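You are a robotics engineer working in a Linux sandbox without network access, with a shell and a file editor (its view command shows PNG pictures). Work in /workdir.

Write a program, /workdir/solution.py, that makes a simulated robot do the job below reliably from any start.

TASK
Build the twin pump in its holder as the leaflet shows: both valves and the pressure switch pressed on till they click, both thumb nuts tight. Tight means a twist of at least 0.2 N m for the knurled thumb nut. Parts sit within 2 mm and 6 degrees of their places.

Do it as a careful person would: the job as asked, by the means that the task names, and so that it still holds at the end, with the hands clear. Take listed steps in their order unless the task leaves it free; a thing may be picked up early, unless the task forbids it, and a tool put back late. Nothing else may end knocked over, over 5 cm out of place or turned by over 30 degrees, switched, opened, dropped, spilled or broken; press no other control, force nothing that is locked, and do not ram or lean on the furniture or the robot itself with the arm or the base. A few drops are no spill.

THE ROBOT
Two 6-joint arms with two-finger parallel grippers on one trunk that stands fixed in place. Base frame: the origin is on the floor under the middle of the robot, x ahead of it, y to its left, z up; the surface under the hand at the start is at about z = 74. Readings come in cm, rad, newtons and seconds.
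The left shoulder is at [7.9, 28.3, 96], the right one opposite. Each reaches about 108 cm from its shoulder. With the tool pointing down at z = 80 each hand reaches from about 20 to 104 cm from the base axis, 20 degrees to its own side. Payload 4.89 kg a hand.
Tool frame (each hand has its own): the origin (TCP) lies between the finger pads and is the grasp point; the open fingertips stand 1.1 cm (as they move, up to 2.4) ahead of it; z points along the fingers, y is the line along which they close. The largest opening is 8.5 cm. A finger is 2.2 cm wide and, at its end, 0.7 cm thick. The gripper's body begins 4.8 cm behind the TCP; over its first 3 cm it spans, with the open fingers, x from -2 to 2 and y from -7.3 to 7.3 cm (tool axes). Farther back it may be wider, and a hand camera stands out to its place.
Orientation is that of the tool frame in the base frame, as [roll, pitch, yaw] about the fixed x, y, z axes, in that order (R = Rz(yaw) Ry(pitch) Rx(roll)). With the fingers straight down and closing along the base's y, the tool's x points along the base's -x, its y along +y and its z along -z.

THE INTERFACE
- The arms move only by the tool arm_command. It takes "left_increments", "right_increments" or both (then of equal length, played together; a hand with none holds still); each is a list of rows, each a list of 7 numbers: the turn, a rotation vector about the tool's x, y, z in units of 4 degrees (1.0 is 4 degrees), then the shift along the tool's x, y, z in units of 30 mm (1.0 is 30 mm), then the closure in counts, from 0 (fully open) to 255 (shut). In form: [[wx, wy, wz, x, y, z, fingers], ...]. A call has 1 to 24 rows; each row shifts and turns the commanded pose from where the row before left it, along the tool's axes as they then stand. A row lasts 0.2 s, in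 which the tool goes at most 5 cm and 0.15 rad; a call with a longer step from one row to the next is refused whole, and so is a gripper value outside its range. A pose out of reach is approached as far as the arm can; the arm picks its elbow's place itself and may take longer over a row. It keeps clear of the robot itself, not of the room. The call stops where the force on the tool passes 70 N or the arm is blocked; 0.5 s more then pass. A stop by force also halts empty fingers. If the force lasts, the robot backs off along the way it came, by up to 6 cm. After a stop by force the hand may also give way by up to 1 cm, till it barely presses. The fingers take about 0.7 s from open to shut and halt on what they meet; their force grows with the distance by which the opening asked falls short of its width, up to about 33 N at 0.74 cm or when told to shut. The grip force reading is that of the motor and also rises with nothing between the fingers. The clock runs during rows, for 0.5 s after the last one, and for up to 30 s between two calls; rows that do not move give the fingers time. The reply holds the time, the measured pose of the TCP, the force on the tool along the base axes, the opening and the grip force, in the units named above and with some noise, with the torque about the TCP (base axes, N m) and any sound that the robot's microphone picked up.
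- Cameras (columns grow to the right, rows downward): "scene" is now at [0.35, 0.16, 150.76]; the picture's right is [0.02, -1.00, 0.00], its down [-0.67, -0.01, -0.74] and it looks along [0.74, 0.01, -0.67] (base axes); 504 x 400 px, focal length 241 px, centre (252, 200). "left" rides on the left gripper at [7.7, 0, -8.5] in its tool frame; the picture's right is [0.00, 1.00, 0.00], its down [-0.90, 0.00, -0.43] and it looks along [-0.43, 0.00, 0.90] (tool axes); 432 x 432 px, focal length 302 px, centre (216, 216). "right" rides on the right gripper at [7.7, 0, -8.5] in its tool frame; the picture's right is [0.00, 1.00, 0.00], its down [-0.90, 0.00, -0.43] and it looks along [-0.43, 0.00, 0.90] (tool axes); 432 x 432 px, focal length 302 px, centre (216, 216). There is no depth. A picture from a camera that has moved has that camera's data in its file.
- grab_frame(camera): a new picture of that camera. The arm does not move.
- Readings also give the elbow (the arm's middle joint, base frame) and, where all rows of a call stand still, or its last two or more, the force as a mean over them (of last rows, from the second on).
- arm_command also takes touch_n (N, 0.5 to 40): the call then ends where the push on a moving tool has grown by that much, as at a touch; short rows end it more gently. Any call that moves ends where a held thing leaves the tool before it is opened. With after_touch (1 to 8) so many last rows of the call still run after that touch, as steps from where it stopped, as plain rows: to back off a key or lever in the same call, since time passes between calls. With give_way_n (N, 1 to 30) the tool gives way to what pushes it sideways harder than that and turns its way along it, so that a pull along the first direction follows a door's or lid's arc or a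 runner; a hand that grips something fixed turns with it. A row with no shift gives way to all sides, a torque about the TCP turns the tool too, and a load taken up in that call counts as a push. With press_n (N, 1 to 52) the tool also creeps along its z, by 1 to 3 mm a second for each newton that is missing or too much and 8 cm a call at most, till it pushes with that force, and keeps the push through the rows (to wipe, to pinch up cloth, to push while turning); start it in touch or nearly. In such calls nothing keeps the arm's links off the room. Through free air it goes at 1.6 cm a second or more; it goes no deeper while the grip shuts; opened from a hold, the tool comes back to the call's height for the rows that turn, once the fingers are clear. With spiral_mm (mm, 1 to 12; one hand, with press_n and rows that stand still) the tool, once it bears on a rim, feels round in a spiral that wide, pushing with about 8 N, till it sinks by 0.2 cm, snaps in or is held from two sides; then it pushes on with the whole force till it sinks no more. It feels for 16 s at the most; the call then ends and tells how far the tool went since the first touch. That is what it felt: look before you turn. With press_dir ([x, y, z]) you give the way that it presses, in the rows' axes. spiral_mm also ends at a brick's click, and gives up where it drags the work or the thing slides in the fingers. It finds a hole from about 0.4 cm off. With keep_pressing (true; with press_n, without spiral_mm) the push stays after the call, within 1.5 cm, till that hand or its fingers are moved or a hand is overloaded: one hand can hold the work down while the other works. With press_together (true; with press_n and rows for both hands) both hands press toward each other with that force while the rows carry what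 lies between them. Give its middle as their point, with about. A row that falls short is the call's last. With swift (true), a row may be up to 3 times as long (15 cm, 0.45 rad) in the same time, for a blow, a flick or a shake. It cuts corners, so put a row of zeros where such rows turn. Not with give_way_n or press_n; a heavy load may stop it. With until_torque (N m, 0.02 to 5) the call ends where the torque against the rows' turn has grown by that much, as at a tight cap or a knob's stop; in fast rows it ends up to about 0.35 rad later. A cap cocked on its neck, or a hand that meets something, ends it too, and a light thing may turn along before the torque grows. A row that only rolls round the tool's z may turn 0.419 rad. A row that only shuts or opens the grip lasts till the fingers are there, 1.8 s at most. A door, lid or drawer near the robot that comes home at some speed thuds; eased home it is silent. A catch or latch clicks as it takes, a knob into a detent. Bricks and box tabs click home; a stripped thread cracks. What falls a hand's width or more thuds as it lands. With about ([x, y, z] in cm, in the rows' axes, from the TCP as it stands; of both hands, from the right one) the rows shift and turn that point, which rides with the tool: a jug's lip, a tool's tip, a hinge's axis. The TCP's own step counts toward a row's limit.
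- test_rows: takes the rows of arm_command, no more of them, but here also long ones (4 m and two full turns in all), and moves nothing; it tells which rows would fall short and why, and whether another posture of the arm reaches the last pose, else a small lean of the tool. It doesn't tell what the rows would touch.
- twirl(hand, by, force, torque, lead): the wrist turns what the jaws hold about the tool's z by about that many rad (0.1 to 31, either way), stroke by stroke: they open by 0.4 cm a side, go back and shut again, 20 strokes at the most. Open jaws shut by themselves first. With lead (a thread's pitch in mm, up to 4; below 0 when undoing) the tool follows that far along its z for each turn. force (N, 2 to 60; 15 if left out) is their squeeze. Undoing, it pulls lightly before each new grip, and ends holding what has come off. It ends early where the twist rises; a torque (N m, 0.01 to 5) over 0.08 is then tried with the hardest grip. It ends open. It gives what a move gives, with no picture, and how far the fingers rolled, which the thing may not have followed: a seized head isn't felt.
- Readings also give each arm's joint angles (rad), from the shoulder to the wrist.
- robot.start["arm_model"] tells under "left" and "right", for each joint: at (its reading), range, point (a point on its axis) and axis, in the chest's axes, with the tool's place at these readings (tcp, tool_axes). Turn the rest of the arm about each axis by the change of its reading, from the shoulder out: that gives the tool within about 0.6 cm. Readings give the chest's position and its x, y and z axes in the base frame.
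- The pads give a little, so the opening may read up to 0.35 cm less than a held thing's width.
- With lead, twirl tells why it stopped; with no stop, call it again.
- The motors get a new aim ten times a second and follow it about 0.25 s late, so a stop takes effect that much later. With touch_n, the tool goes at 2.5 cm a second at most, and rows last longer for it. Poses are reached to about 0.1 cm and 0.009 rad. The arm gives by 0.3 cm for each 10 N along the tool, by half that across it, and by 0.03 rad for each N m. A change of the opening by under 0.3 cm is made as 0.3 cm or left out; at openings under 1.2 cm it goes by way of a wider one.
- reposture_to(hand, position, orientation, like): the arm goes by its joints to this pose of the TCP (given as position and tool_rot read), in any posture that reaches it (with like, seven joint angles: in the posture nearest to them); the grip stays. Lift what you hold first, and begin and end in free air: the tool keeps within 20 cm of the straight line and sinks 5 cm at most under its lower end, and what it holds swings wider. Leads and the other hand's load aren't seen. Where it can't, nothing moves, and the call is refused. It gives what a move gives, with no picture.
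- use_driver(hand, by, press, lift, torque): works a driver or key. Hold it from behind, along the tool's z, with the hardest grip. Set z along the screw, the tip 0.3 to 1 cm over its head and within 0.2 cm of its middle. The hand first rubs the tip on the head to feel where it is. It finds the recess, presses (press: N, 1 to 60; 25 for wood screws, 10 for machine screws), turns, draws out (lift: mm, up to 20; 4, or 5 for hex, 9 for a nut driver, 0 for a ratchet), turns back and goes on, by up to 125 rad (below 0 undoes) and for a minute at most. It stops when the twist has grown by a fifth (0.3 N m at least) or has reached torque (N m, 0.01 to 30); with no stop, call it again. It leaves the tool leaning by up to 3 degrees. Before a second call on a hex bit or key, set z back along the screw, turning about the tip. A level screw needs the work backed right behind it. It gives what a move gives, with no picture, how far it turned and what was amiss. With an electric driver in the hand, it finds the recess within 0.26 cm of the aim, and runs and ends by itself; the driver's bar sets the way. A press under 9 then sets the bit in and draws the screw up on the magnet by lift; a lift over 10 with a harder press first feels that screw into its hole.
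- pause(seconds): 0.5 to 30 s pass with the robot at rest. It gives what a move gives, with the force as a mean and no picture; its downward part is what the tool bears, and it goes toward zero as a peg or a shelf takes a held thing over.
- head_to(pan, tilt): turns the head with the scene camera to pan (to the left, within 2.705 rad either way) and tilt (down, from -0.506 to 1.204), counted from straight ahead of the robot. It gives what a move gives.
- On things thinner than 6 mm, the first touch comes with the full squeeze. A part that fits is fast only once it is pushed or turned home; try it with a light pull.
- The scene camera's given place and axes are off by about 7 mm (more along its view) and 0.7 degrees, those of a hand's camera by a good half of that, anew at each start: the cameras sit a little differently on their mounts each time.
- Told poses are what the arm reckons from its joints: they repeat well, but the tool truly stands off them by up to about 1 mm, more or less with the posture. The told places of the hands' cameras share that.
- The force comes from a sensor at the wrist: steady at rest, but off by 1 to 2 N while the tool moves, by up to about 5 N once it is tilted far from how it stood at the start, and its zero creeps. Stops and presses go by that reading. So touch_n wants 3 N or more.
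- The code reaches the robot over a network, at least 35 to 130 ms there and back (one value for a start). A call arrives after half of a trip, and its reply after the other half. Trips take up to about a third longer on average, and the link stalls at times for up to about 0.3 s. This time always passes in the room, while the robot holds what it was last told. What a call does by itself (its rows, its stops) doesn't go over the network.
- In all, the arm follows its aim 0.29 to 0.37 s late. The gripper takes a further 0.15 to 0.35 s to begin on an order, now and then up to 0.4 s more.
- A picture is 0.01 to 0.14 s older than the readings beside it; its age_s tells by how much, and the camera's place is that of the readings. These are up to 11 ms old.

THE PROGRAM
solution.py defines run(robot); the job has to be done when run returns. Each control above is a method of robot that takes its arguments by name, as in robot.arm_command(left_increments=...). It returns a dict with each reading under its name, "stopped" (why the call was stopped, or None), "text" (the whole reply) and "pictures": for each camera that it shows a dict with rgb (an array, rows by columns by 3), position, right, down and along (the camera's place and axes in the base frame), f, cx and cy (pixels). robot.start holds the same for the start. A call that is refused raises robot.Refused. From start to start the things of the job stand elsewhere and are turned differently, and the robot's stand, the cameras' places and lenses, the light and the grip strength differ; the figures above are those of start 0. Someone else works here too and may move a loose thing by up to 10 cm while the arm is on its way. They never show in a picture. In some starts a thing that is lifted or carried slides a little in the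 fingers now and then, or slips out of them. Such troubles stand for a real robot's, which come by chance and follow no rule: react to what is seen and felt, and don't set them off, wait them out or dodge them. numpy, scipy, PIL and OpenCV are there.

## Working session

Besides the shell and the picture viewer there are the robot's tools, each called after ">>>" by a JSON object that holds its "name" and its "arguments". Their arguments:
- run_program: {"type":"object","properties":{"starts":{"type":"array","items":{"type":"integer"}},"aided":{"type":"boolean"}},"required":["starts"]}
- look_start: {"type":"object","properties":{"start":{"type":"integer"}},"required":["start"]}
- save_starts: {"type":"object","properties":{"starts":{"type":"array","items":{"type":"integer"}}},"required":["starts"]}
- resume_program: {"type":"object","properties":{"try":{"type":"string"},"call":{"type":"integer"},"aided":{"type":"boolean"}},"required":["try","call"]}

Start 0 reads:
clock: 0.0
left_position: [53.77, 35.04, 109.32]
left_tool_rot: [-3.142, 0.0, 3.14]
left_wrist_force: [0.0, 0.0, 0.0]
left_torque: [0.0, 0.0, 0.0]
left_grip_width: 8.52
left_gripper_force: 0.1
left_joint angles: [-0.138, -0.059, 0.0, 1.754, 1.695, 1.571, -0.138]
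left_elbow: [3.58, 41.0, 138.41]
right_position: [54.15, -14.35, 106.94]
right_tool_rot: [-3.141, 0.0, 3.14]
right_wrist_force: [0.0, 0.0, 0.0]
right_torque: [0.0, 0.0, 0.0]
right_grip_width: 8.52
right_gripper_force: 0.0
right_joint angles: [0.278, 0.126, 0.0, 1.625, 1.751, 1.571, 0.279]
right_elbow: [10.9, -39.89, 138.22]
chest position: [-0.0, 0.02, 96.01]
chest axes: [[1.0, -0.0004, 0.0], [0.0004, 1.0, 0.0], [0.0, 0.0, 1.0]]
head pan, tilt: [0.019, 0.737]
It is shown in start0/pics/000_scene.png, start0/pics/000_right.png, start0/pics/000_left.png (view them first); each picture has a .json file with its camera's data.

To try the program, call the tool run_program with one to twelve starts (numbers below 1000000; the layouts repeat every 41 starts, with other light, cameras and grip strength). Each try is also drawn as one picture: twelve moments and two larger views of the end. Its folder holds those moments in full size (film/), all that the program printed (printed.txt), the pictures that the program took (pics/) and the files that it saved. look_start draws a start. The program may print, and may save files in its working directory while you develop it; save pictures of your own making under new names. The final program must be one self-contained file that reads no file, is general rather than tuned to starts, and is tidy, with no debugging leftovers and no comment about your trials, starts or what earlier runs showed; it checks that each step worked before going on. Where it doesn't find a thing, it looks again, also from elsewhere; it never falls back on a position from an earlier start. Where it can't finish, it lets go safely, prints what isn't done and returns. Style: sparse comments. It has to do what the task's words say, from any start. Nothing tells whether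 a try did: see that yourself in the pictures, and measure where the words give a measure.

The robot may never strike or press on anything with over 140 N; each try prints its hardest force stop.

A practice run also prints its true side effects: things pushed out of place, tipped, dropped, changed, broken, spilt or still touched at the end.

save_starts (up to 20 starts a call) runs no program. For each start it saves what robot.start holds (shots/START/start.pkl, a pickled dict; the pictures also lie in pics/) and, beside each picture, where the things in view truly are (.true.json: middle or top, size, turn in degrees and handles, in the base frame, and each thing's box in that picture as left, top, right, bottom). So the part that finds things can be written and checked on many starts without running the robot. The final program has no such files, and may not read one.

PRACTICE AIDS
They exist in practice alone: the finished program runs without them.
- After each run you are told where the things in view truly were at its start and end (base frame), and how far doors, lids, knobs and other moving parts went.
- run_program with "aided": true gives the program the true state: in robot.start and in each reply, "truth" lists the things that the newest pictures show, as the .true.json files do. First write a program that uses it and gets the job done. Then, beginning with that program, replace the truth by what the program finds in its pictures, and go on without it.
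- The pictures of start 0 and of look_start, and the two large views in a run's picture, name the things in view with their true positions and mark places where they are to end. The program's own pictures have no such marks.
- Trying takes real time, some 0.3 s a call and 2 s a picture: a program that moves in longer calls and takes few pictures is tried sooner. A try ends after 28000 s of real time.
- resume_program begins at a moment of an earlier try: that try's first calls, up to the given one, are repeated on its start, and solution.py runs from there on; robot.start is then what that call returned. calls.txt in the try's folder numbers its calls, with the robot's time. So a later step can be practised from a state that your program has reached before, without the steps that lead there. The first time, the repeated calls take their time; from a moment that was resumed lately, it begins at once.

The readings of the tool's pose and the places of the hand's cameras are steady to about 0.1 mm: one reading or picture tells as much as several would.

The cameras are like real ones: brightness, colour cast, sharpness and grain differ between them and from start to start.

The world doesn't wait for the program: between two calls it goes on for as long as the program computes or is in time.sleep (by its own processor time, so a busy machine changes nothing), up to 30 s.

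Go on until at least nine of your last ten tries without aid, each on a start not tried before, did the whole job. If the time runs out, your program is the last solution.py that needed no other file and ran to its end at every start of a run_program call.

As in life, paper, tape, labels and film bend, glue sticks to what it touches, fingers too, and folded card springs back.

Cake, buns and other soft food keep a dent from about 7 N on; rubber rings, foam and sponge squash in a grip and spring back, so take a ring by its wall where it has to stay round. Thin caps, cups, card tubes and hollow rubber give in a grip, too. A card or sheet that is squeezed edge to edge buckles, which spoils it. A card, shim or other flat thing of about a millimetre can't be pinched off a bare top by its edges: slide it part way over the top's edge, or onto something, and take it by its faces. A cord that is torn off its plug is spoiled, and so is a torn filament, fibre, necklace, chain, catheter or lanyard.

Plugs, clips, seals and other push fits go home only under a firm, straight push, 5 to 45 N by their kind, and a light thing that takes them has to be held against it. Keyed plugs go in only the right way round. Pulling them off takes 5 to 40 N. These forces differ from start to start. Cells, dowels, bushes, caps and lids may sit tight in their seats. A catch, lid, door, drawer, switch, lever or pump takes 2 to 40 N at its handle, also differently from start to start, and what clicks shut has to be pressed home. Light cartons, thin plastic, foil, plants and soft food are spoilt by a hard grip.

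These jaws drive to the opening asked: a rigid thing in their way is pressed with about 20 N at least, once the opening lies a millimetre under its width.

```bash
cd /workdir; ls -laR . | head -50; cat start0/pics/*.json; nproc; python3 -V; free -g
```

```text
.:
total 16
drwxr-xr-x  4 agent agent 4096 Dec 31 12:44 .
drwxr-xr-x 22 root  root  4096 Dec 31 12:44 ..
drwxr-xr-x  2 agent agent 4096 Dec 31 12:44 pics
drwxr-xr-x  3 agent agent 4096 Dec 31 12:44 start0

./pics:
total 8
drwxr-xr-x 2 agent agent 4096 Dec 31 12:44 .
drwxr-xr-x 4 agent agent 4096 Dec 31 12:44 ..

./start0:
total 12
drwxr-xr-x 3 agent agent 4096 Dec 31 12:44 .
drwxr-xr-x 4 agent agent 4096 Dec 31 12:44 ..
drwxr-xr-x 2 agent agent 4096 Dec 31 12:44 pics

./start0/pics:
total 808
drwxr-xr-x 2 agent agent   4096 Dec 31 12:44 .
drwxr-xr-x 3 agent agent   4096 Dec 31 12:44 ..
-rw-r--r-- 1 agent agent    194 Jan  1  1970 000_left.json
-rw-r--r-- 1 agent agent 237110 Jan  1  1970 000_left.png
-rw-r--r-- 1 agent agent    192 Jan  1  1970 000_right.json
-rw-r--r-- 1 agent agent 269454 Jan  1  1970 000_right.png
-rw-r--r-- 1 agent agent    194 Jan  1  1970 000_scene.json
-rw-r--r-- 1 agent agent 298109 Jan  1  1970 000_scene.png
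{"position": [46.09, 35.12, 117.94], "right": [0.0004, 1.0, -0.0015], "down": [0.9025, 0.0002, 0.4306], "along": [0.4306, -0.0015, -0.9025], "f": 302.3, "cx": 216.0, "cy": 216.0, "age_s": 0.034}{"position": [46.5, -14.4, 115.46], "right": [0.0006, 1.0, -0.001], "down": [0.9023, -0.0001, 0.4312], "along": [0.4312, -0.001, -0.9023], "f": 302.3, "cx": 216.0, "cy": 216.0, "age_s": 0.034}{"position": [0.35, 0.16, 150.76], "right": [0.0182, -0.9998, 0.0], "down": [-0.6715, -0.0122, -0.7409], "along": [0.7408, 0.0135, -0.6716], "f": 240.7, "cx": 252.0, "cy": 200.0, "age_s": 0.023}2
Python 3.13.15
               total        used        free      shared  buff/cache   available
Mem:               3           0           3           0           0           3
Swap:              0           0           0
```

View /workdir/start0/pics/000_scene.png

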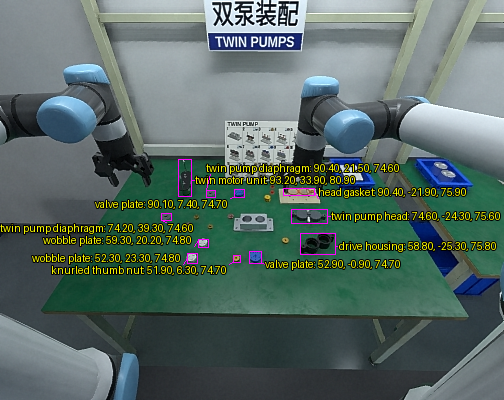

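View /workdir/start0/pics/000_right.png

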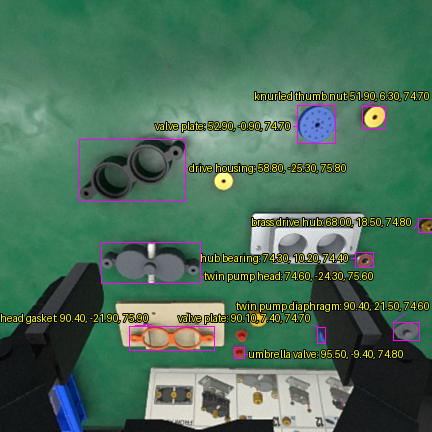

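View /workdir/start0/pics/000_left.png

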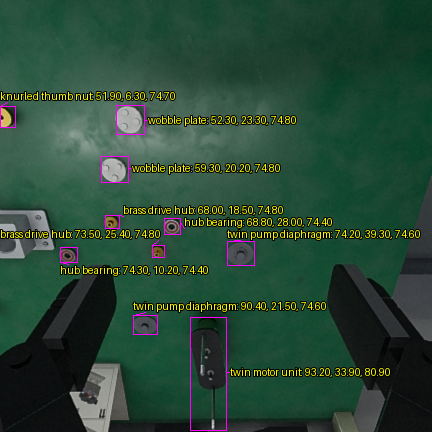

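>>> {"name": "save_starts", "arguments": {"starts": [0,1,2,3,4,5,6,7,8,9,10,11,12,13,14,15,16,17,18,19]}}

```text
shots/0: start.pkl, pics/000_scene.true.json, pics/000_right.true.json, pics/000_left.true.json
shots/1: start.pkl, pics/000_scene.true.json, pics/000_right.true.json, pics/000_left.true.json
shots/2: start.pkl, pics/000_scene.true.json, pics/000_right.true.json, pics/000_left.true.json
shots/3: start.pkl, pics/000_scene.true.json, pics/000_right.true.json, pics/000_left.true.json
shots/4: start.pkl, pics/000_scene.true.json, pics/000_right.true.json, pics/000_left.true.json
shots/5: start.pkl, pics/000_scene.true.json, pics/000_right.true.json, pics/000_left.true.json
shots/6: start.pkl, pics/000_scene.true.json, pics/000_right.true.json, pics/000_left.true.json
shots/7: start.pkl, pics/000_scene.true.json, pics/000_right.true.json, pics/000_left.true.json
shots/8: start.pkl, pics/000_scene.true.json, pics/000_right.true.json, pics/000_left.true.json
shots/9: start.pkl, pics/000_scene.true.json, pics/000_right.true.json, pics/000_left.true.json
shots/10: start.pkl, pics/000_scene.true.json, pics/000_right.true.json, pics/000_left.true.json
shots/11: start.pkl, pics/000_scene.true.json, pics/000_right.true.json, pics/000_left.true.json
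shots/12: start.pkl, pics/000_scene.true.json, pics/000_right.true.json, pics/000_left.true.json
shots/13: start.pkl, pics/000_scene.true.json, pics/000_right.true.json, pics/000_left.true.json
shots/14: start.pkl, pics/000_scene.true.json, pics/000_right.true.json, pics/000_left.true.json
shots/15: start.pkl, pics/000_scene.true.json, pics/000_right.true.json, pics/000_left.true.json
shots/16: start.pkl, pics/000_scene.true.json, pics/000_right.true.json, pics/000_left.true.json
shots/17: start.pkl, pics/000_scene.true.json, pics/000_right.true.json, pics/000_left.true.json
shots/18: start.pkl, pics/000_scene.true.json, pics/000_right.true.json, pics/000_left.true.json
shots/19: start.pkl, pics/000_scene.true.json, pics/000_right.true.json, pics/000_left.true.json
```

>>> {"name": "look_start", "arguments": {"start": 1}}

```text
clock: 0.0
left_position: [48.83, 27.61, 110.11]
left_tool_rot: [-3.142, 0.002, 3.141]
left_wrist_force: [0.0, 0.0, 0.0]
left_torque: [0.0, 0.0, 0.0]
left_grip_width: 8.53
left_gripper_force: 0.1
left_joint angles: [0.023, -0.14, 0.0, 1.806, 1.669, 1.571, 0.024]
left_elbow: [0.09, 41.4, 138.09]
right_position: [53.66, -16.28, 108.87]
right_tool_rot: [3.14, 0.002, 3.14]
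right_wrist_force: [0.0, 0.0, 0.0]
right_torque: [0.0, 0.0, 0.0]
right_grip_width: 8.53
right_gripper_force: 0.0
right_joint angles: [0.244, 0.086, 0.0, 1.621, 1.707, 1.571, 0.246]
right_elbow: [9.29, -40.49, 138.31]
chest position: [0.01, 0.01, 96.01]
chest axes: [[1.0, -0.0004, 0.0], [0.0004, 1.0, 0.0], [0.0, 0.0, 1.0]]
head pan, tilt: [-0.094, 0.689]
pictures: runs/002_start1/pics/000_scene.png, runs/002_start1/pics/000_right.png, runs/002_start1/pics/000_left.png
```

```bash
cd /workdir; cat shots/0/pics/000_scene.true.json; echo; python3 -c "
import pickle
d=pickle.load(open('shots/0/start.pkl','rb'))
for k,v in d.items():
    if k!='pictures': print(k,v)
for k,v in d['pictures'].items(): print(k,{a:(b if a!='rgb' else (b.shape,b.dtype)) for a,b in v.items()})
"; pip list 2>/dev/null; which gcc g++ cc clang
```

```text
{"time_s": 0.0, "things": [{"name": "twin motor unit", "centre": [93.2, 33.9, 80.9], "size": [15.4, 5.2, 13.9], "yaw": -173.0, "tilt": 0, "foot_top_z": [74.0, 87.9], "box": [178, 159, 191, 196]}, {"name": "brass drive hub", "centre": [73.5, 25.4, 74.8], "size": [2.0, 2.0, 1.7], "yaw": -81.0, "tilt": 0, "foot_top_z": [74.0, 75.7]}, {"name": "hub bearing", "centre": [74.3, 10.2, 74.4], "size": [2.6, 2.6, 0.8], "yaw": 100.0, "tilt": 0, "foot_top_z": [74.0, 74.8]}, {"name": "wobble plate", "centre": [59.3, 20.2, 74.8], "size": [3.6, 3.6, 1.5], "yaw": 126.0, "tilt": 0, "foot_top_z": [74.0, 75.5], "box": [198, 239, 208, 247]}, {"name": "twin pump diaphragm", "centre": [74.2, 39.3, 74.6], "size": [4.6, 4.6, 1.2], "yaw": -157.0, "tilt": 0, "foot_top_z": [74.0, 75.2], "box": [161, 213, 171, 220]}, {"name": "valve plate", "centre": [90.1, 7.4, 74.7], "size": [4.6, 4.6, 1.4], "yaw": -162.0, "tilt": 0, "foot_top_z": [74.0, 75.4], "box": [234, 189, 244, 197]}, {"name":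 "brass drive hub", "centre": [68.0, 18.5, 74.8], "size": [2.0, 2.0, 1.7], "yaw": -138.0, "tilt": 0, "foot_top_z": [74.0, 75.7]}, {"name": "hub bearing", "centre": [68.8, 28.0, 74.4], "size": [2.6, 2.6, 0.8], "yaw": -109.0, "tilt": 0, "foot_top_z": [74.0, 74.8]}, {"name": "wobble plate", "centre": [52.3, 23.3, 74.8], "size": [3.6, 3.6, 1.5], "yaw": -160.0, "tilt": 0, "foot_top_z": [74.0, 75.5], "box": [187, 253, 197, 263]}, {"name": "twin pump diaphragm", "centre": [90.4, 21.5, 74.6], "size": [4.6, 4.6, 1.2], "yaw": -5.0, "tilt": 0, "foot_top_z": [74.0, 75.2], "box": [206, 190, 215, 197]}, {"name": "valve plate", "centre": [52.9, -0.9, 74.7], "size": [4.6, 4.6, 1.4], "yaw": -179.0, "tilt": 0, "foot_top_z": [74.0, 75.4], "box": [249, 251, 261, 263]}, {"name": "drive housing", "centre": [58.8, -25.3, 75.8], "size": [15.4, 5.4, 3.6], "yaw": -66.0, "tilt": 0, "foot_top_z": [74.0, 77.6], "box": [300, 233, 335, 254]}, {"name": "head gasket", "centre": [90.4, -21.9, 75.9], "size": [15.4, 5.4, 0.4], "yaw": -90.0, "tilt": 0, "foot_top_z": [75.7, 76.1], "box": [283, 188, 314, 195]}, {"name": "twin pump head", "centre": [74.6, -24.3, 75.6], "size": [15.4, 7.6, 3.1], "yaw": -95.0, "tilt": 0, "foot_top_z": [74.0, 77.1], "box": [291, 209, 327, 223]}, {"name": "umbrella valve", "centre": [95.5, -9.4, 74.8], "size": [2.0, 2.0, 1.5], "yaw": -90.0, "tilt": 0, "foot_top_z": [74.0, 75.5]}, {"name": "knurled thumb nut", "centre": [51.9, 6.3, 74.7], "size": [2.6, 2.6, 1.4], "yaw": -133.0, "tilt": 0, "foot_top_z": [74.0, 75.4], "box": [233, 255, 240, 262]}]}
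stopped None
text clock: 0.0
left_position: [53.77, 35.04, 109.32]
left_tool_rot: [-3.142, 0.0, 3.14]
left_wrist_force: [0.0, 0.0, 0.0]
left_torque: [0.0, 0.0, 0.0]
left_grip_width: 8.52
left_gripper_force: 0.1
left_joint angles: [-0.138, -0.059, 0.0, 1.754, 1.695, 1.571, -0.138]
left_elbow: [3.58, 41.0, 138.41]
right_position: [54.15, -14.35, 106.94]
right_tool_rot: [-3.141, 0.0, 3.14]
right_wrist_force: [0.0, 0.0, 0.0]
right_torque: [0.0, 0.0, 0.0]
right_grip_width: 8.52
right_gripper_force: 0.0
right_joint angles: [0.278, 0.126, 0.0, 1.625, 1.751, 1.571, 0.279]
right_elbow: [10.9, -39.89, 138.22]
chest position: [-0.0, 0.02, 96.01]
chest axes: [[1.0, -0.0004, 0.0], [0.0004, 1.0, 0.0], [0.0, 0.0, 1.0]]
head pan, tilt: [0.019, 0.737]
clock 0.0
left_position [53.77, 35.04, 109.32]
left_tool_rot [-3.142, 0.0, 3.14]
left_wrist_force [0.0, 0.0, 0.0]
left_torque [0.0, 0.0, 0.0]
left_grip_width 8.52
left_gripper_force 0.1
left_joint angles [-0.138, -0.059, 0.0, 1.754, 1.695, 1.571, -0.138]
left_elbow [3.58, 41.0, 138.41]
right_position [54.15, -14.35, 106.94]
right_tool_rot [-3.141, 0.0, 3.14]
right_wrist_force [0.0, 0.0, 0.0]
right_torque [0.0, 0.0, 0.0]
right_grip_width 8.52
right_gripper_force 0.0
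right_joint angles [0.278, 0.126, 0.0, 1.625, 1.751, 1.571, 0.279]
right_elbow [10.9, -39.89, 138.22]
chest position [-0.0, 0.02, 96.01]
chest axes [[1.0, -0.0004, 0.0], [0.0004, 1.0, 0.0], [0.0, 0.0, 1.0]]
head pan, tilt [0.019, 0.737]
arm_model {'left': {'at': [-0.13753, -0.05899, 0.0, 1.75493, 1.69559, 1.57062, -0.13875], 'range': [[-2.96706, 2.96706], [-1.65806, 1.95477], [0.0, 0.0], [0.03491, 2.86234], [-1.15192, 4.76475], [-2.96706, 2.96706], [-3.05433, 3.05433]], 'point': [[6.0, 42.0, 0.0], [7.89, 28.33, 0.0], [7.89, 28.33, 0.0], [3.62, 40.96, 42.43], [42.14, 46.3, 37.53], [43.89, 33.72, 37.53], [53.79, 35.09, 27.53]], 'axis': [[0.0, 0.0, -1.0], [-0.1372, 0.9905, 0.0], [0.0, 0.0, 0.0], [-0.1372, 0.9905, 0.0], [0.1372, -0.9905, 0.0], [0.9905, 0.1372, -0.0004], [0.0003, 0.0002, 1.0]], 'slides': [False, False, False, False, False, False, False], 'tcp': [53.78, 35.09, 13.33], 'tool_axes': [[-1.0, 0.0011, 0.0003], [0.0011, 1.0, -0.0002], [-0.0003, -0.0002, -1.0]]}, 'right': {'at': [0.27768, 0.12601, 0.0, 1.62438, 1.75057, 1.57027, 0.27838], 'range': [[-2.96706, 2.96706], [-1.65806, 1.95477], [0.0, 0.0], [0.03491, 2.86234], [-1.15192, 4.76475], [-2.96706, 2.96706], [-3.05433, 3.05433]], 'point': [[6.0, -42.0, 0.0], [2.22, -28.73, 0.0], [2.22, -28.73, 0.0], [10.94, -39.86, 42.16], [48.04, -29.29, 35.16], [44.56, -17.08, 35.16], [54.17, -14.33, 25.16]], 'axis': [[0.0, 0.0, 1.0], [-0.2741, 0.9617, 0.0], [0.0, 0.0, 0.0], [-0.2741, 0.9617, 0.0], [0.2741, -0.9617, 0.0], [-0.9617, -0.2741, -0.0002], [0.0001, 0.0005, -1.0]], 'slides': [False, False, False, False, False, False, False], 'tcp': [54.17, -14.33, 10.96], 'tool_axes': [[-1.0, 0.0008, -0.0001], [0.0008, 1.0, 0.0005], [0.0001, 0.0005, -1.0]]}}
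scene {'position': array([  0.35,   0.16, 150.76]), 'right': array([ 0.0182, -0.9998,  0.    ]), 'down': array([-0.6715, -0.0122, -0.7409]), 'along': array([ 0.7408,  0.0135, -0.6716]), 'f': 240.7, 'cx': 252.0, 'cy': 200.0, 'age_s': 0.023, 'rgb': ((400, 504, 3), dtype('uint8'))}
right {'position': array([ 46.5 , -14.4 , 115.46]), 'right': array([ 6.e-04,  1.e+00, -1.e-03]), 'down': array([ 9.023e-01, -1.000e-04,  4.312e-01]), 'along': array([ 0.4312, -0.001 , -0.9023]), 'f': 302.3, 'cx': 216.0, 'cy': 216.0, 'age_s': 0.034, 'rgb': ((432, 432, 3), dtype('uint8'))}
left {'position': array([ 46.09,  35.12, 117.94]), 'right': array([ 4.0e-04,  1.0e+00, -1.5e-03]), 'down': array([9.025e-01, 2.000e-04, 4.306e-01]), 'along': array([ 0.4306, -0.0015, -0.9025]), 'f': 302.3, 'cx': 216.0, 'cy': 216.0, 'age_s': 0.034, 'rgb': ((432, 432, 3), dtype('uint8'))}which: no gcc in (/usr/local/sbin:/usr/local/bin:/usr/sbin:/usr/bin:/sbin:/bin)
which: no g++ in (/usr/local/sbin:/usr/local/bin:/usr/sbin:/usr/bin:/sbin:/bin)
which: no cc in (/usr/local/sbin:/usr/local/bin:/usr/sbin:/usr/bin:/sbin:/bin)
which: no clang in (/usr/local/sbin:/usr/local/bin:/usr/sbin:/usr/bin:/sbin:/bin)
```

View /workdir/runs/002_start1/pics/000_scene.png

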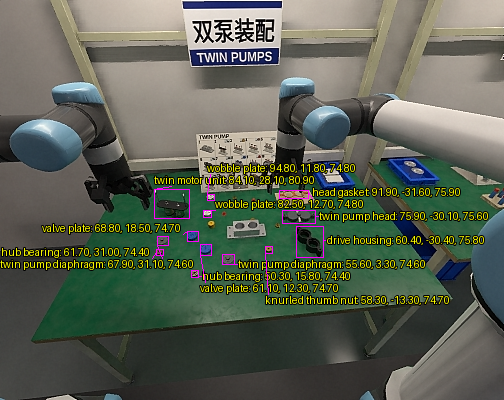

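```bash
cd /workdir; cat > tab.py <<'E'
import json,glob,collections,sys
allt=collections.defaultdict(list)
for s in range(41):
    seen={}
    for f in glob.glob(f'shots/{s}/pics/*.true.json'):
        for t in json.load(open(f))['things']:
            seen[(t['name'],tuple(t.get('centre',t.get('top',[]))))]=t
    for k,t in seen.items(): allt[k[0]].append((s,t))
for n,l in allt.items():
    print('==',n,len(l),{k:v for k,v in l[0][1].items()})
    print('  '+'; '.join(f"{s}:{t['centre'][0]:.0f},{t['centre'][1]:.0f},{t['centre'][2]} y{t['yaw']:.0f} t{t['tilt']}" for s,t in l))
E
python3 tab.py; python3 -c "
import numpy,scipy,cv2,PIL;print(numpy.__version__,scipy.__version__,cv2.__version__,PIL.__version__)
import pkgutil;print([m.name for m in pkgutil.iter_modules() if 'site-packages' in str(m.module_finder)])"
```

```text
== twin motor unit 20 {'name': 'twin motor unit', 'centre': [93.2, 33.9, 80.9], 'size': [15.4, 5.2, 13.9], 'yaw': -173.0, 'tilt': 0, 'foot_top_z': [74.0, 87.9], 'box': [190, 317, 226, 430]}
  0:93,34,80.9 y-173 t0; 1:84,28,80.9 y72 t0; 2:88,32,80.9 y89 t0; 3:92,22,80.9 y90 t0; 4:92,24,80.9 y-87 t0; 5:77,38,80.9 y-42 t0; 6:64,29,80.9 y-70 t0; 7:95,36,80.9 y-118 t0; 8:93,28,80.9 y93 t0; 9:77,8,80.9 y-65 t0; 10:84,28,80.9 y127 t0; 11:94,41,80.9 y134 t0; 12:78,32,80.9 y172 t0; 13:98,28,80.9 y-175 t0; 14:88,29,80.9 y-94 t0; 15:91,21,80.9 y-97 t0; 16:86,8,80.9 y-145 t0; 17:72,25,80.9 y62 t0; 18:100,29,80.9 y173 t0; 19:85,26,80.9 y-69 t0
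== brass drive hub 35 {'name': 'brass drive hub', 'centre': [73.5, 25.4, 74.8], 'size': [2.0, 2.0, 1.7], 'yaw': -81.0, 'tilt': 0, 'foot_top_z': [74.0, 75.7], 'box': [152, 245, 164, 257]}
  0:74,25,74.8 y-81 t0; 0:68,18,74.8 y-138 t0; 1:93,-1,74.8 y-153 t0; 1:72,-19,74.8 y-68 t0; 2:76,-4,74.8 y-121 t0; 2:59,7,74.8 y-95 t0; 3:77,-12,74.8 y-30 t0; 3:66,29,74.8 y61 t0; 4:92,40,74.8 y117 t0; 4:82,24,74.8 y180 t0; 5:68,5,74.8 y-152 t0; 5:87,5,74.8 y52 t0; 6:62,-11,74.8 y-68 t0; 7:84,37,74.8 y-154 t0; 7:75,20,74.8 y-143 t0; 8:76,14,74.8 y31 t0; 8:62,24,74.8 y-14 t0; 9:67,15,74.8 y70 t0; 9:75,-11,74.8 y173 t0; 10:62,-2,74.8 y31 t0; 11:68,34,74.8 y-137 t0; 11:70,39,74.8 y-139 t0; 12:88,6,74.8 y-42 t0; 12:88,21,74.8 y55 t0; 13:65,-18,74.8 y-139 t0; 14:75,31,74.8 y111 t0; 14:80,-1,74.8 y-123 t0; 15:76,23,74.8 y130 t0; 15:82,21,74.8 y101 t0; 16:73,22,74.8 y-16 t0; 16:82,19,74.8 y93 t0; 17:89,30,74.8 y173 t0; 17:89,9,74.8 y98 t0; 18:79,-11,74.8 y-159 t0; 19:75,-10,74.8 y-92 t0
== hub bearing 40 {'name': 'hub bearing', 'centre': [74.3, 10.2, 74.4], 'size': [2.6, 2.6, 0.8], 'yaw': 100.0, 'tilt': 0, 'foot_top_z': [74.0, 74.8], 'box': [60, 247, 77, 262]}
  0:74,10,74.4 y100 t0; 0:69,28,74.4 y-109 t0; 1:50,16,74.4 y27 t0; 1:62,31,74.4 y-170 t0; 2:61,22,74.4 y-164 t0; 2:64,27,74.4 y-33 t0; 3:54,21,74.4 y163 t0; 3:82,-1,74.4 y-60 t0; 4:76,-2,74.4 y141 t0; 4:48,7,74.4 y76 t0; 5:64,27,74.4 y155 t0; 5:93,8,74.4 y-170 t0; 6:61,18,74.4 y-176 t0; 6:59,-17,74.4 y-1 t0; 7:66,39,74.4 y127 t0; 7:77,29,74.4 y22 t0; 8:86,19,74.4 y97 t0; 8:70,32,74.4 y-41 t0; 9:80,23,74.4 y-33 t0; 9:62,1,74.4 y125 t0; 10:84,3,74.4 y112 t0; 10:73,19,74.4 y-170 t0; 11:56,29,74.4 y-153 t0; 11:85,28,74.4 y11 t0; 12:95,28,74.4 y115 t0; 12:71,40,74.4 y-17 t0; 13:88,1,74.4 y-143 t0; 13:65,35,74.4 y161 t0; 14:70,6,74.4 y-115 t0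; 14:90,14,74.4 y46 t0; 15:61,7,74.4 y-17 t0; 15:60,26,74.4 y175 t0; 16:54,6,74.4 y120 t0; 16:70,30,74.4 y1 t0; 17:93,34,74.4 y-15 t0; 17:91,42,74.4 y48 t0; 18:79,19,74.4 y-102 t0; 18:57,34,74.4 y-22 t0; 19:67,10,74.4 y-156 t0; 19:64,26,74.4 y-89 t0
== wobble plate 40 {'name': 'wobble plate', 'centre': [59.3, 20.2, 74.8], 'size': [3.6, 3.6, 1.5], 'yaw': 126.0, 'tilt': 0, 'foot_top_z': [74.0, 75.5], 'box': [101, 156, 128, 182]}
  0:59,20,74.8 y126 t0; 0:52,23,74.8 y-160 t0; 1:82,13,74.8 y167 t0; 1:95,12,74.8 y-15 t0; 2:82,-0,74.8 y-12 t0; 2:73,36,74.8 y119 t0; 3:58,5,74.8 y89 t0; 3:75,24,74.8 y-167 t0; 4:74,37,74.8 y113 t0; 4:61,34,74.8 y-170 t0; 5:93,27,74.8 y-9 t0; 5:56,8,74.8 y170 t0; 6:55,-4,74.8 y38 t0; 6:63,13,74.8 y170 t0; 7:95,16,74.8 y108 t0; 7:63,5,74.8 y0 t0; 8:64,18,74.8 y149 t0; 8:78,41,74.8 y-9 t0; 9:53,14,74.8 y158 t0; 9:61,26,74.8 y-142 t0; 10:76,-0,74.8 y-162 t0; 10:81,14,74.8 y54 t0; 11:51,40,74.8 y125 t0; 11:92,10,74.8 y96 t0; 12:63,14,74.8 y-98 t0; 12:89,13,74.8 y-16 t0; 13:80,16,74.8 y-81 t0; 13:87,16,74.8 y137 t0; 14:63,7,74.8 y-158 t0; 14:83,13,74.8 y38 t0; 15:82,7,74.8 y111 t0; 15:57,19,74.8 y104 t0; 16:69,10,74.8 y-84 t0; 16:50,33,74.8 y17 t0; 17:48,29,74.8 y-166 t0; 17:76,3,74.8 y-125 t0; 18:59,15,74.8 y1 t0; 18:60,24,74.8 y-22 t0; 19:94,10,74.8 y100 t0; 19:72,25,74.8 y-21 t0
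== twin pump diaphragm 40 {'name': 'twin pump diaphragm', 'centre': [74.2, 39.3, 74.6], 'size': [4.6, 4.6, 1.2], 'yaw': -157.0, 'tilt': 0, 'foot_top_z': [74.0, 75.2], 'box': [227, 241, 254, 265]}
  0:74,39,74.6 y-157 t0; 0:90,22,74.6 y-5 t0; 1:68,31,74.6 y-92 t0; 1:56,3,74.6 y-81 t0; 2:74,16,74.6 y85 t0; 2:82,-17,74.6 y-22 t0; 3:61,17,74.6 y-122 t0; 3:81,14,74.6 y76 t0; 4:71,22,74.6 y-20 t0; 4:83,35,74.6 y67 t0; 5:62,-4,74.6 y-170 t0; 5:79,-0,74.6 y-132 t0; 6:81,23,74.6 y-77 t0; 6:57,5,74.6 y-97 t0; 7:64,23,74.6 y32 t0; 7:81,1,74.6 y-51 t0; 8:84,6,74.6 y-116 t0; 8:50,23,74.6 y112 t0; 9:82,-7,74.6 y8 t0; 9:94,-8,74.6 y-150 t0; 10:58,6,74.6 y-82 t0; 10:48,14,74.6 y141 t0; 11:49,7,74.6 y-133 t0; 11:92,24,74.6 y-75 t0; 12:54,12,74.6 y-12 t0; 12:79,21,74.6 y-109 t0; 13:76,-4,74.6 y-95 t0; 13:63,28,74.6 y-150 t0; 14:63,16,74.6 y72 t0; 14:53,33,74.6 y-58 t0; 15:69,24,74.6 y78 t0; 15:72,8,74.6 y48 t0; 16:89,24,74.6 y-153 t0; 16:60,19,74.6 y-148 t0; 17:52,8,74.6 y-161 t0; 17:74,42,74.6 y0 t0; 18:87,14,74.6 y145 t0; 18:79,29,74.6 y126 t0; 19:70,33,74.6 y-29 t0; 19:77,6,74.6 y-77 t0
== valve plate 40 {'name': 'valve plate', 'centre': [90.1, 7.4, 74.7], 'size': [4.6, 4.6, 1.4], 'yaw': -162.0, 'tilt': 0, 'foot_top_z': [74.0, 75.4]}
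  0:90,7,74.7 y-162 t0; 0:53,-1,74.7 y-179 t0; 1:69,18,74.7 y61 t0; 1:61,12,74.7 y-122 t0; 2:80,26,74.7 y-28 t0; 2:81,7,74.7 y17 t0; 3:72,8,74.7 y4 t0; 3:90,3,74.7 y-74 t0; 4:87,5,74.7 y-140 t0; 4:57,-5,74.7 y-178 t0; 5:56,-13,74.7 y31 t0; 5:88,-1,74.7 y-89 t0; 6:89,10,74.7 y-179 t0; 6:80,2,74.7 y85 t0; 7:84,28,74.7 y167 t0; 7:55,10,74.7 y-90 t0; 8:61,9,74.7 y158 t0; 8:78,-10,74.7 y178 t0; 9:63,-19,74.7 y97 t0; 9:80,-20,74.7 y133 t0; 10:65,12,74.7 y92 t0; 10:62,-10,74.7 y-87 t0; 11:57,-12,74.7 y-3 t0; 11:84,13,74.7 y-131 t0; 12:79,8,74.7 y116 t0; 12:83,-1,74.7 y143 t0; 13:57,-6,74.7 y78 t0; 13:58,4,74.7 y-169 t0; 14:94,6,74.7 y136 t0; 14:91,-5,74.7 y-79 t0; 15:57,-9,74.7 y22 t0; 15:68,-16,74.7 y-1 t0; 16:67,18,74.7 y77 t0; 16:59,-0,74.7 y-154 t0; 17:55,19,74.7 y-31 t0; 17:63,-1,74.7 y71 t0; 18:97,-1,74.7 y-26 t0; 18:97,8,74.7 y-148 t0; 19:58,11,74.7 y128 t0; 19:56,-12,74.7 y-3 t0
== drive housing 20 {'name': 'drive housing', 'centre': [58.8, -25.3, 75.8], 'size': [15.4, 5.4, 3.6], 'yaw': -66.0, 'tilt': 0, 'foot_top_z': [74.0, 77.6]}
  0:59,-25,75.8 y-66 t0; 1:60,-30,75.8 y23 t0; 2:71,-25,75.8 y-70 t0; 3:55,-27,75.8 y66 t0; 4:62,-23,75.8 y-140 t0; 5:63,-29,75.8 y-138 t0; 6:51,-17,75.8 y87 t0; 7:57,-16,75.8 y-20 t0; 8:59,-13,75.8 y40 t0; 9:66,-40,75.8 y-84 t0; 10:56,-22,75.8 y-23 t0; 11:62,-29,75.8 y76 t0; 12:57,-11,75.8 y-115 t0; 13:52,-22,75.8 y158 t0; 14:56,-20,75.8 y72 t0; 15:67,-30,75.8 y-87 t0; 16:64,-21,75.8 y-112 t0; 17:51,-12,75.8 y173 t0; 18:60,-31,75.8 y6 t0; 19:56,-32,75.8 y74 t0
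== head gasket 20 {'name': 'head gasket', 'centre': [90.4, -21.9, 75.9], 'size': [15.4, 5.4, 0.4], 'yaw': -90.0, 'tilt': 0, 'foot_top_z': [75.7, 76.1]}
  0:90,-22,75.9 y-90 t0; 1:92,-32,75.9 y-88 t0; 2:88,-32,75.9 y-83 t0; 3:91,-30,75.9 y-88 t0; 4:91,-23,75.9 y-90 t0; 5:93,-25,75.9 y-90 t0; 6:94,-35,75.9 y-96 t0; 7:94,-20,75.9 y-91 t0; 8:93,-24,75.9 y-83 t0; 9:90,-37,75.9 y-97 t0; 10:88,-36,75.9 y-82 t0; 11:90,-13,75.9 y-85 t0; 12:87,-27,75.9 y-101 t0; 13:89,-31,75.9 y-90 t0; 14:91,-30,75.9 y-93 t0; 15:90,-29,75.9 y-88 t0; 16:91,-32,75.9 y-86 t0; 17:88,-20,75.9 y-80 t0; 18:96,-27,75.9 y-96 t0; 19:92,-32,75.9 y-94 t0
== twin pump head 20 {'name': 'twin pump head', 'centre': [74.6, -24.3, 75.6], 'size': [15.4, 7.6, 3.1], 'yaw': -95.0, 'tilt': 0, 'foot_top_z': [74.0, 77.1]}
  0:75,-24,75.6 y-95 t0; 1:76,-30,75.6 y-93 t0; 2:55,-29,75.6 y-61 t0; 3:74,-31,75.6 y-103 t0; 4:76,-18,75.6 y-88 t0; 5:78,-28,75.6 y-103 t0; 6:77,-34,75.6 y-88 t0; 7:76,-23,75.6 y-101 t0; 8:73,-24,75.6 y-94 t0; 9:76,-35,75.6 y-88 t0; 10:73,-46,75.6 y99 t0; 11:74,-20,75.6 y-94 t0; 12:64,-32,75.6 y-8 t0; 13:64,-39,75.6 y106 t0; 14:72,-32,75.6 y-98 t0; 15:76,-28,75.6 y-88 t0; 16:77,-30,75.6 y-92 t0; 17:68,-22,75.6 y-70 t0; 18:77,-29,75.6 y-116 t0; 19:71,-30,75.6 y62 t0
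== umbrella valve 22 {'name': 'umbrella valve', 'centre': [95.5, -9.4, 74.8], 'size': [2.0, 2.0, 1.5], 'yaw': -90.0, 'tilt': 0, 'foot_top_z': [74.0, 75.5]}
  0:96,-9,74.8 y-90 t0; 1:90,-10,74.8 y124 t0; 2:57,-4,74.8 y-40 t0; 3:72,2,75.6 y30 t0; 4:65,-11,74.8 y-78 t0; 5:88,-28,75.3 y-90 t0; 6:74,-1,74.8 y-89 t0; 6:55,-31,74.8 y-178 t0; 7:67,-0,74.8 y-69 t0; 8:78,2,74.8 y-161 t0; 9:80,-51,74.8 y168 t0; 10:72,-32,74.8 y74 t0; 11:77,-9,74.8 y166 t0; 12:73,7,75.6 y110 t0; 13:76,-15,74.8 y58 t0; 13:89,-18,74.8 y7 t0; 14:79,-8,74.8 y-74 t0; 15:86,-46,74.8 y119 t0; 16:83,-7,74.8 y61 t0; 17:89,1,74.8 y141 t0; 18:54,-13,74.8 y-104 t0; 19:87,-29,75.3 y-94 t0
== knurled thumb nut 23 {'name': 'knurled thumb nut', 'centre': [51.9, 6.3, 74.7], 'size': [2.6, 2.6, 1.4], 'yaw': -133.0, 'tilt': 0, 'foot_top_z': [74.0, 75.4], 'box': [0, 106, 15, 127]}
  0:52,6,74.7 y-133 t0; 1:58,-13,74.7 y-3 t0; 2:55,17,74.7 y-155 t0; 3:64,-2,74.7 y-67 t0; 4:54,5,74.7 y-75 t0; 5:58,15,74.7 y-78 t0; 6:74,-7,74.7 y170 t0; 7:65,13,74.7 y74 t0; 8:77,24,74.7 y69 t0; 9:91,-21,74.7 y106 t0; 10:69,-25,74.7 y-122 t0; 10:96,-40,74.7 y155 t0; 11:74,0,74.7 y-31 t0; 12:95,18,74.7 y-4 t0; 13:71,18,74.7 y-144 t0; 14:77,7,74.7 y-112 t0; 15:99,26,74.7 y129 t0; 16:84,-13,74.7 y5 t0; 17:83,31,74.7 y-67 t0; 18:70,-8,74.7 y-55 t0; 18:72,-16,74.7 y-68 t0; 19:83,7,74.7 y74 t0; 19:65,-5,74.8 y86 t10
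2.3.5 1.16.1 4.12.0 12.3.0
['OpenGL', 'PIL', 'absl', 'etils', 'fsspec', 'glfw', 'importlib_resources', 'mujoco', 'numpy', 'scipy', 'typing_extensions', 'zipp']
```

>>> {"name": "save_starts", "arguments": {"starts": [20,21,22,23,24,25,26,27,28,29]}}

```text
shots/20: start.pkl, pics/000_scene.true.json, pics/000_right.true.json, pics/000_left.true.json
shots/21: start.pkl, pics/000_scene.true.json, pics/000_right.true.json, pics/000_left.true.json
shots/22: start.pkl, pics/000_scene.true.json, pics/000_right.true.json, pics/000_left.true.json
shots/23: start.pkl, pics/000_scene.true.json, pics/000_right.true.json, pics/000_left.true.json
shots/24: start.pkl, pics/000_scene.true.json, pics/000_right.true.json, pics/000_left.true.json
shots/25: start.pkl, pics/000_scene.true.json, pics/000_right.true.json, pics/000_left.true.json
shots/26: start.pkl, pics/000_scene.true.json, pics/000_right.true.json, pics/000_left.true.json
shots/27: start.pkl, pics/000_scene.true.json, pics/000_right.true.json, pics/000_left.true.json
shots/28: start.pkl, pics/000_scene.true.json, pics/000_right.true.json, pics/000_left.true.json
shots/29: start.pkl, pics/000_scene.true.json, pics/000_right.true.json, pics/000_left.true.json
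```

```bash
cd /workdir; mkdir -p dev; cat > dev/base0.py <<'E'
import numpy as np, cv2, pickle, time
from scipy.spatial.transform import Rotation as Rot

def Rz(a):
    c,s=np.cos(a),np.sin(a); return np.array([[c,-s,0],[s,c,0],[0,0,1.]])
def Ry(a):
    c,s=np.cos(a),np.sin(a); return np.array([[c,0,s],[0,1,0],[-s,0,c]])
def Rx(a):
    c,s=np.cos(a),np.sin(a); return np.array([[1,0,0],[0,c,-s],[0,s,c]])
DOWN=np.diag([-1.,1,-1])
CAM=np.array([7.7,0,-8.5]); CAMT=np.arctan2(0.431,0.9023)
class B:
    def __init__(s,robot):
        s.r=robot; s.last=robot.start; s.g={'left':0,'right':0}; s.n=0; s.log=[]
    def pose(s,h):
        return np.array(s.last[h+'_position'],float), Rot.from_euler('xyz',s.last[h+'_tool_rot']).as_matrix()
    def rows(s,h,p,R,step=4.5,ang=0.14):
        p0,R0=s.pose(h)
        rv=Rot.from_matrix(R0.T@R).as_rotvec()
        n=int(max(1,np.ceil(np.linalg.norm(p-p0)/step),np.ceil(np.linalg.norm(rv)/ang)))
        out=[];Rc=R0
        for i in range(n):
            d=Rc.T@((p-p0)/n)
            out.append([*(np.degrees(rv/n)/4),*(d/3),s.g[h]])
            Rc=Rc@Rot.from_rotvec(rv/n).as_matrix()
        return [[float(x) for x in r] for r in out]
    def move(s,h,p,R=None,step=4.5,**kw):
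        p=np.array(p,float)
        if R is None: R=s.pose(h)[1]
        rows=s.rows(h,p,R,step)
        for i in range(0,len(rows),24):
            s.last=s.r.arm_command(**{h+'_increments':rows[i:i+24]},**kw)
            if s.last['stopped']: print('STOP',s.last['stopped']); break
        p1,R1=s.pose(h)
        print('move',h,p.round(2),'err',(p1-p).round(2),np.degrees(Rot.from_matrix(R1.T@R).magnitude()).round(2),'t',s.last['clock'],list(s.last.get('pictures',{})))
        return s.last
    def grab(s,cam,tag=''):
        s.last=s.r.grab_frame(camera=cam)
        pic=s.last['pictures'][cam]
        d={k:v for k,v in s.last.items() if k!='pictures'}; d['pic']=pic; d['tag']=tag; d['cam']=cam
        pickle.dump(d,open(f'g{s.n:03d}_{tag}.pkl','wb')); s.n+=1
        return pic
    def look(s,h,target,dist,pitch,yaw=0.,tag=''):
        # pitch: camera axis from the vertical, toward the heading yaw
        R=Rz(yaw)@Ry(-(pitch-CAMT))@DOWN
        along=R@np.array([-np.sin(CAMT),0,np.cos(CAMT)])
        c=np.array(target,float)-dist*along
        s.move(h,c-R@CAM,R)
        return s.grab(h,tag)
E
cat dev/base0.py > solution.py; cat >> solution.py <<'E'
def run(robot):
    b=B(robot)
    print(robot.start.get('truth'))
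    print([x for x in dir(robot) if not x.startswith('_')])
    b.look('right',[106,-3,84],36,np.radians(65),0,'leaf')
    print(b.last['text'])
    for z in (93,84):
        for y in (-15,-3,9):
            b.look('right',[106,y,z-2],19,np.radians(70),0,'leaf')
    b.move('right',[60,-25,107],DOWN)
    print(b.last['text'])
E
```

```text
(no output)
```

>>> {"name": "run_program", "arguments": {"starts": [0], "aided": true}}

```text
start 0: the program crashed; ended at 3 s after 2 calls; force stops 0; side effects: none; picture: runs/004_start0/film.png
truly, at the start (base frame, cm): twin motor unit middle [93.2, 33.9, 80.9], turned -173.0 degrees; brass drive hub middle [73.5, 25.4, 74.8], turned -81.0 degrees; hub bearing middle [74.3, 10.2, 74.4], turned 100.0 degrees; wobble plate middle [59.3, 20.2, 74.8], turned 126.0 degrees; twin pump diaphragm middle [74.2, 39.3, 74.6], turned -157.0 degrees; valve plate middle [90.1, 7.4, 74.7], turned -162.0 degrees; brass drive hub middle [68.0, 18.5, 74.8], turned -138.0 degrees; hub bearing middle [68.8, 28.0, 74.4], turned -109.0 degrees; wobble plate middle [52.3, 23.3, 74.8], turned -160.0 degrees; twin pump diaphragm middle [90.4, 21.5, 74.6], turned -5.0 degrees; valve plate middle [52.9, -0.9, 74.7], turned -179.0 degrees; drive housing middle [58.8, -25.3, 75.8], turned -66.0 degrees; head gasket middle [90.4, -21.9, 75.9], turned -90.0 degrees; twin pump head middle [74.6, -24.3, 75.6], turned -95.0 degrees; umbrella valve middle [95.5, -9.4, 74.8], turned -90.0 degrees; knurled thumb nut middle [51.9, 6.3, 74.7], turned -133.0 degrees
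truly, at the end (base frame, cm): twin motor unit middle [93.2, 33.9, 80.9], turned -173.0 degrees; brass drive hub middle [73.5, 25.4, 74.8], turned -81.0 degrees; hub bearing middle [74.3, 10.2, 74.4], turned 100.0 degrees; wobble plate middle [59.3, 20.2, 74.8], turned 126.0 degrees; twin pump diaphragm middle [74.2, 39.3, 74.6], turned -157.0 degrees; valve plate middle [90.1, 7.4, 74.7], turned -162.0 degrees; brass drive hub middle [68.0, 18.5, 74.8], turned -138.0 degrees; hub bearing middle [68.8, 28.0, 74.4], turned -109.0 degrees; wobble plate middle [52.3, 23.3, 74.8], turned -160.0 degrees; twin pump diaphragm middle [90.4, 21.5, 74.6], turned -5.0 degrees; valve plate middle [52.9, -0.9, 74.7], turned -179.0 degrees; drive housing middle [58.8, -25.3, 75.8], turned -66.0 degrees; head gasket middle [90.4, -21.9, 75.9], turned -90.0 degrees; twin pump head middle [74.6, -24.3, 75.6], turned -95.0 degrees; umbrella valve middle [95.5, -9.4, 74.8], turned -90.0 degrees; knurled thumb nut middle [51.9, 6.3, 74.7], turned -133.0 degrees
aw': -157.0, 'tilt': 0, 'foot_top_z': [74.0, 75.2]}, {'name': 'valve plate', 'centre': [90.1, 7.4, 74.7], 'size': [4.6, 4.6, 1.4], 'yaw': -162.0, 'tilt': 0, 'foot_top_z': [74.0, 75.4]}, {'name': 'brass drive hub', 'centre': [68.0, 18.5, 74.8], 'size': [2.0, 2.0, 1.7], 'yaw': -138.0, 'tilt': 0, 'foot_top_z': [74.0, 75.7]}, {'name': 'hub bearing', 'centre': [68.8, 28.0, 74.4], 'size': [2.6, 2.6, 0.8], 'yaw': -109.0, 'tilt': 0, 'foot_top_z': [74.0, 74.8]}, {'name': 'wobble plate', 'centre': [52.3, 23.3, 74.8], 'size': [3.6, 3.6, 1.5], 'yaw': -160.0, 'tilt': 0, 'foot_top_z': [74.0, 75.5]}, {'name': 'twin pump diaphragm', 'centre': [90.4, 21.5, 74.6], 'size': [4.6, 4.6, 1.2], 'yaw': -5.0, 'tilt': 0, 'foot_top_z': [74.0, 75.2]}, {'name':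 'valve plate', 'centre': [52.9, -0.9, 74.7], 'size': [4.6, 4.6, 1.4], 'yaw': -179.0, 'tilt': 0, 'foot_top_z': [74.0, 75.4]}, {'name': 'drive housing', 'centre': [58.8, -25.3, 75.8], 'size': [15.4, 5.4, 3.6], 'yaw': -66.0, 'tilt': 0, 'foot_top_z': [74.0, 77.6]}, {'name': 'head gasket', 'centre': [90.4, -21.9, 75.9], 'size': [15.4, 5.4, 0.4], 'yaw': -90.0, 'tilt': 0, 'foot_top_z': [75.7, 76.1]}, {'name': 'twin pump head', 'centre': [74.6, -24.3, 75.6], 'size': [15.4, 7.6, 3.1], 'yaw': -95.0, 'tilt': 0, 'foot_top_z': [74.0, 77.1]}, {'name': 'umbrella valve', 'centre': [95.5, -9.4, 74.8], 'size': [2.0, 2.0, 1.5], 'yaw': -90.0, 'tilt': 0, 'foot_top_z': [74.0, 75.5]}, {'name': 'knurled thumb nut', 'centre': [51.9, 6.3, 74.7], 'size': [2.6, 2.6, 1.4], 'yaw': -133.0, 'tilt': 0, 'foot_top_z': [74.0, 75.4]}]
['Refused', 'start']
move right [84.72 -3.   97.55] err [0.01 0.05 0.08] 0.17 t 2.5 []
taken
Traceback (most recent call last):
  File "solution.py", line 58, in run
    b.look('right',[106,y,z-2],19,np.radians(70),0,'leaf')
    ~~~~~~^^^^^^^^^^^^^^^^^^^^^^^^^^^^^^^^^^^^^^^^^^^^^^^^
  File "solution.py", line 48, in look
    s.move(h,c-R@CAM,R)
    ~~~~~~^^^^^^^^^^^^^
  File "solution.py", line 30, in move
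    rows=s.rows(h,p,R,step)
  File "solution.py", line 18, in rows
    p0,R0=s.pose(h)
          ~~~~~~^^^
  File "solution.py", line 16, in pose
    return np.array(s.last[h+'_position'],float), Rot.from_euler('xyz',s.last[h+'_tool_rot']).as_matrix()
                    ~~~~~~^^^^^^^^^^^^^^^
KeyError: 'right_position'
```

```bash
cd /workdir; ls -R runs/004_start0 | head -40; cat runs/004_start0/calls.txt; python3 -c "
import pickle,glob
d=pickle.load(open(glob.glob('runs/004_start0/**/g000*',recursive=True)[0],'rb'));print(d.keys())"
```

```text
runs/004_start0:
calls.txt
film
film.png
g000_leaf.pkl
pics
printed.txt
solution.py

runs/004_start0/film:
00_0s.png
01_0s.png
02_0s.png
03_0s.png
04_0s.png
05_0s.png
06_3s.png
07_3s.png
08_3s.png
09_3s.png
10_3s.png
11_3s.png

runs/004_start0/pics:
000_left.json
000_left.png
000_right.json
000_right.png
000_scene.json
000_scene.png
002_right.json
002_right.png
1 2.5 s arm_command
2 2.6 s grab_frame
dict_keys(['stopped', 'text', 'taken', 'truth', 'pic', 'tag', 'cam'])
```

```bash
cd /workdir; python3 - <<'E'
s=open('dev/base0.py').read()
s=s.replace("""        s.last=s.r.grab_frame(camera=cam)
        pic=s.last['pictures'][cam]
        d={k:v for k,v in s.last.items() if k!='pictures'};""","""        rep=s.r.grab_frame(camera=cam)
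        pic=rep['pictures'][cam]; s.truth=rep.get('truth')
        d={k:v for k,v in s.last.items() if k!='pictures'}; d['truth']=s.truth;""")
open('dev/base0.py','w').write(s)
E
cat runs/004_start0/pics/002_right.json
```

```text
{"position": [73.43, -3.05, 99.31], "right": [-0.0045, 1.0, -0.0002], "down": [0.4222, 0.0021, 0.9065], "along": [0.9065, 0.0039, -0.4222], "f": 302.3, "cx": 216.0, "cy": 216.0, "age_s": 0.045}
```

View /workdir/runs/004_start0/pics/002_right.png

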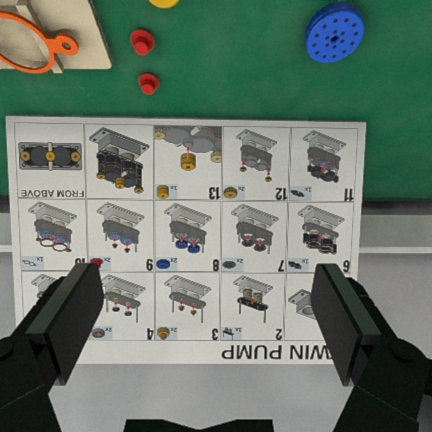

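```bash
cd /workdir; cat dev/base0.py > solution.py; cat >> solution.py <<'E'
def run(robot):
    b=B(robot)
    R=Ry(-np.radians(60))@DOWN
    n=R[:,2]; up=np.array([.5,0,.866])
    b.look('right',[106,-3,84],36,np.radians(65),0,'leaf')
    for s in (22.2,13.6,5):
        for y in (9.5,1.5,-6.5,-14.5,-22.5):
            c=np.array([100.7+0.015*y,y,74])+up*(s+2.6)-n*11.6
            b.move('right',c-R@CAM,R,step=2.5)
            b.grab('right','leaf')
    b.move('right',[60,-25,107],DOWN)
    print(b.last['text'])
E
python3 - <<'E'
import numpy as np
exec(open('/workdir/dev/base0.py').read())
R=Ry(-np.radians(60))@DOWN
print(R, R@CAM)
n=R[:,2]; up=np.array([.5,0,.866])
c=np.array([100.7,0,74])+up*(5+2.6)-n*11.6
print(c,c-R@CAM)
E
```

```text
[[-0.5        0.         0.8660254]
 [ 0.         1.         0.       ]
 [-0.8660254  0.        -0.5      ]] [-11.21121593   0.          -2.41839561]
[94.45410532  0.         86.3816    ] [105.66532125   0.          88.79999561]
```

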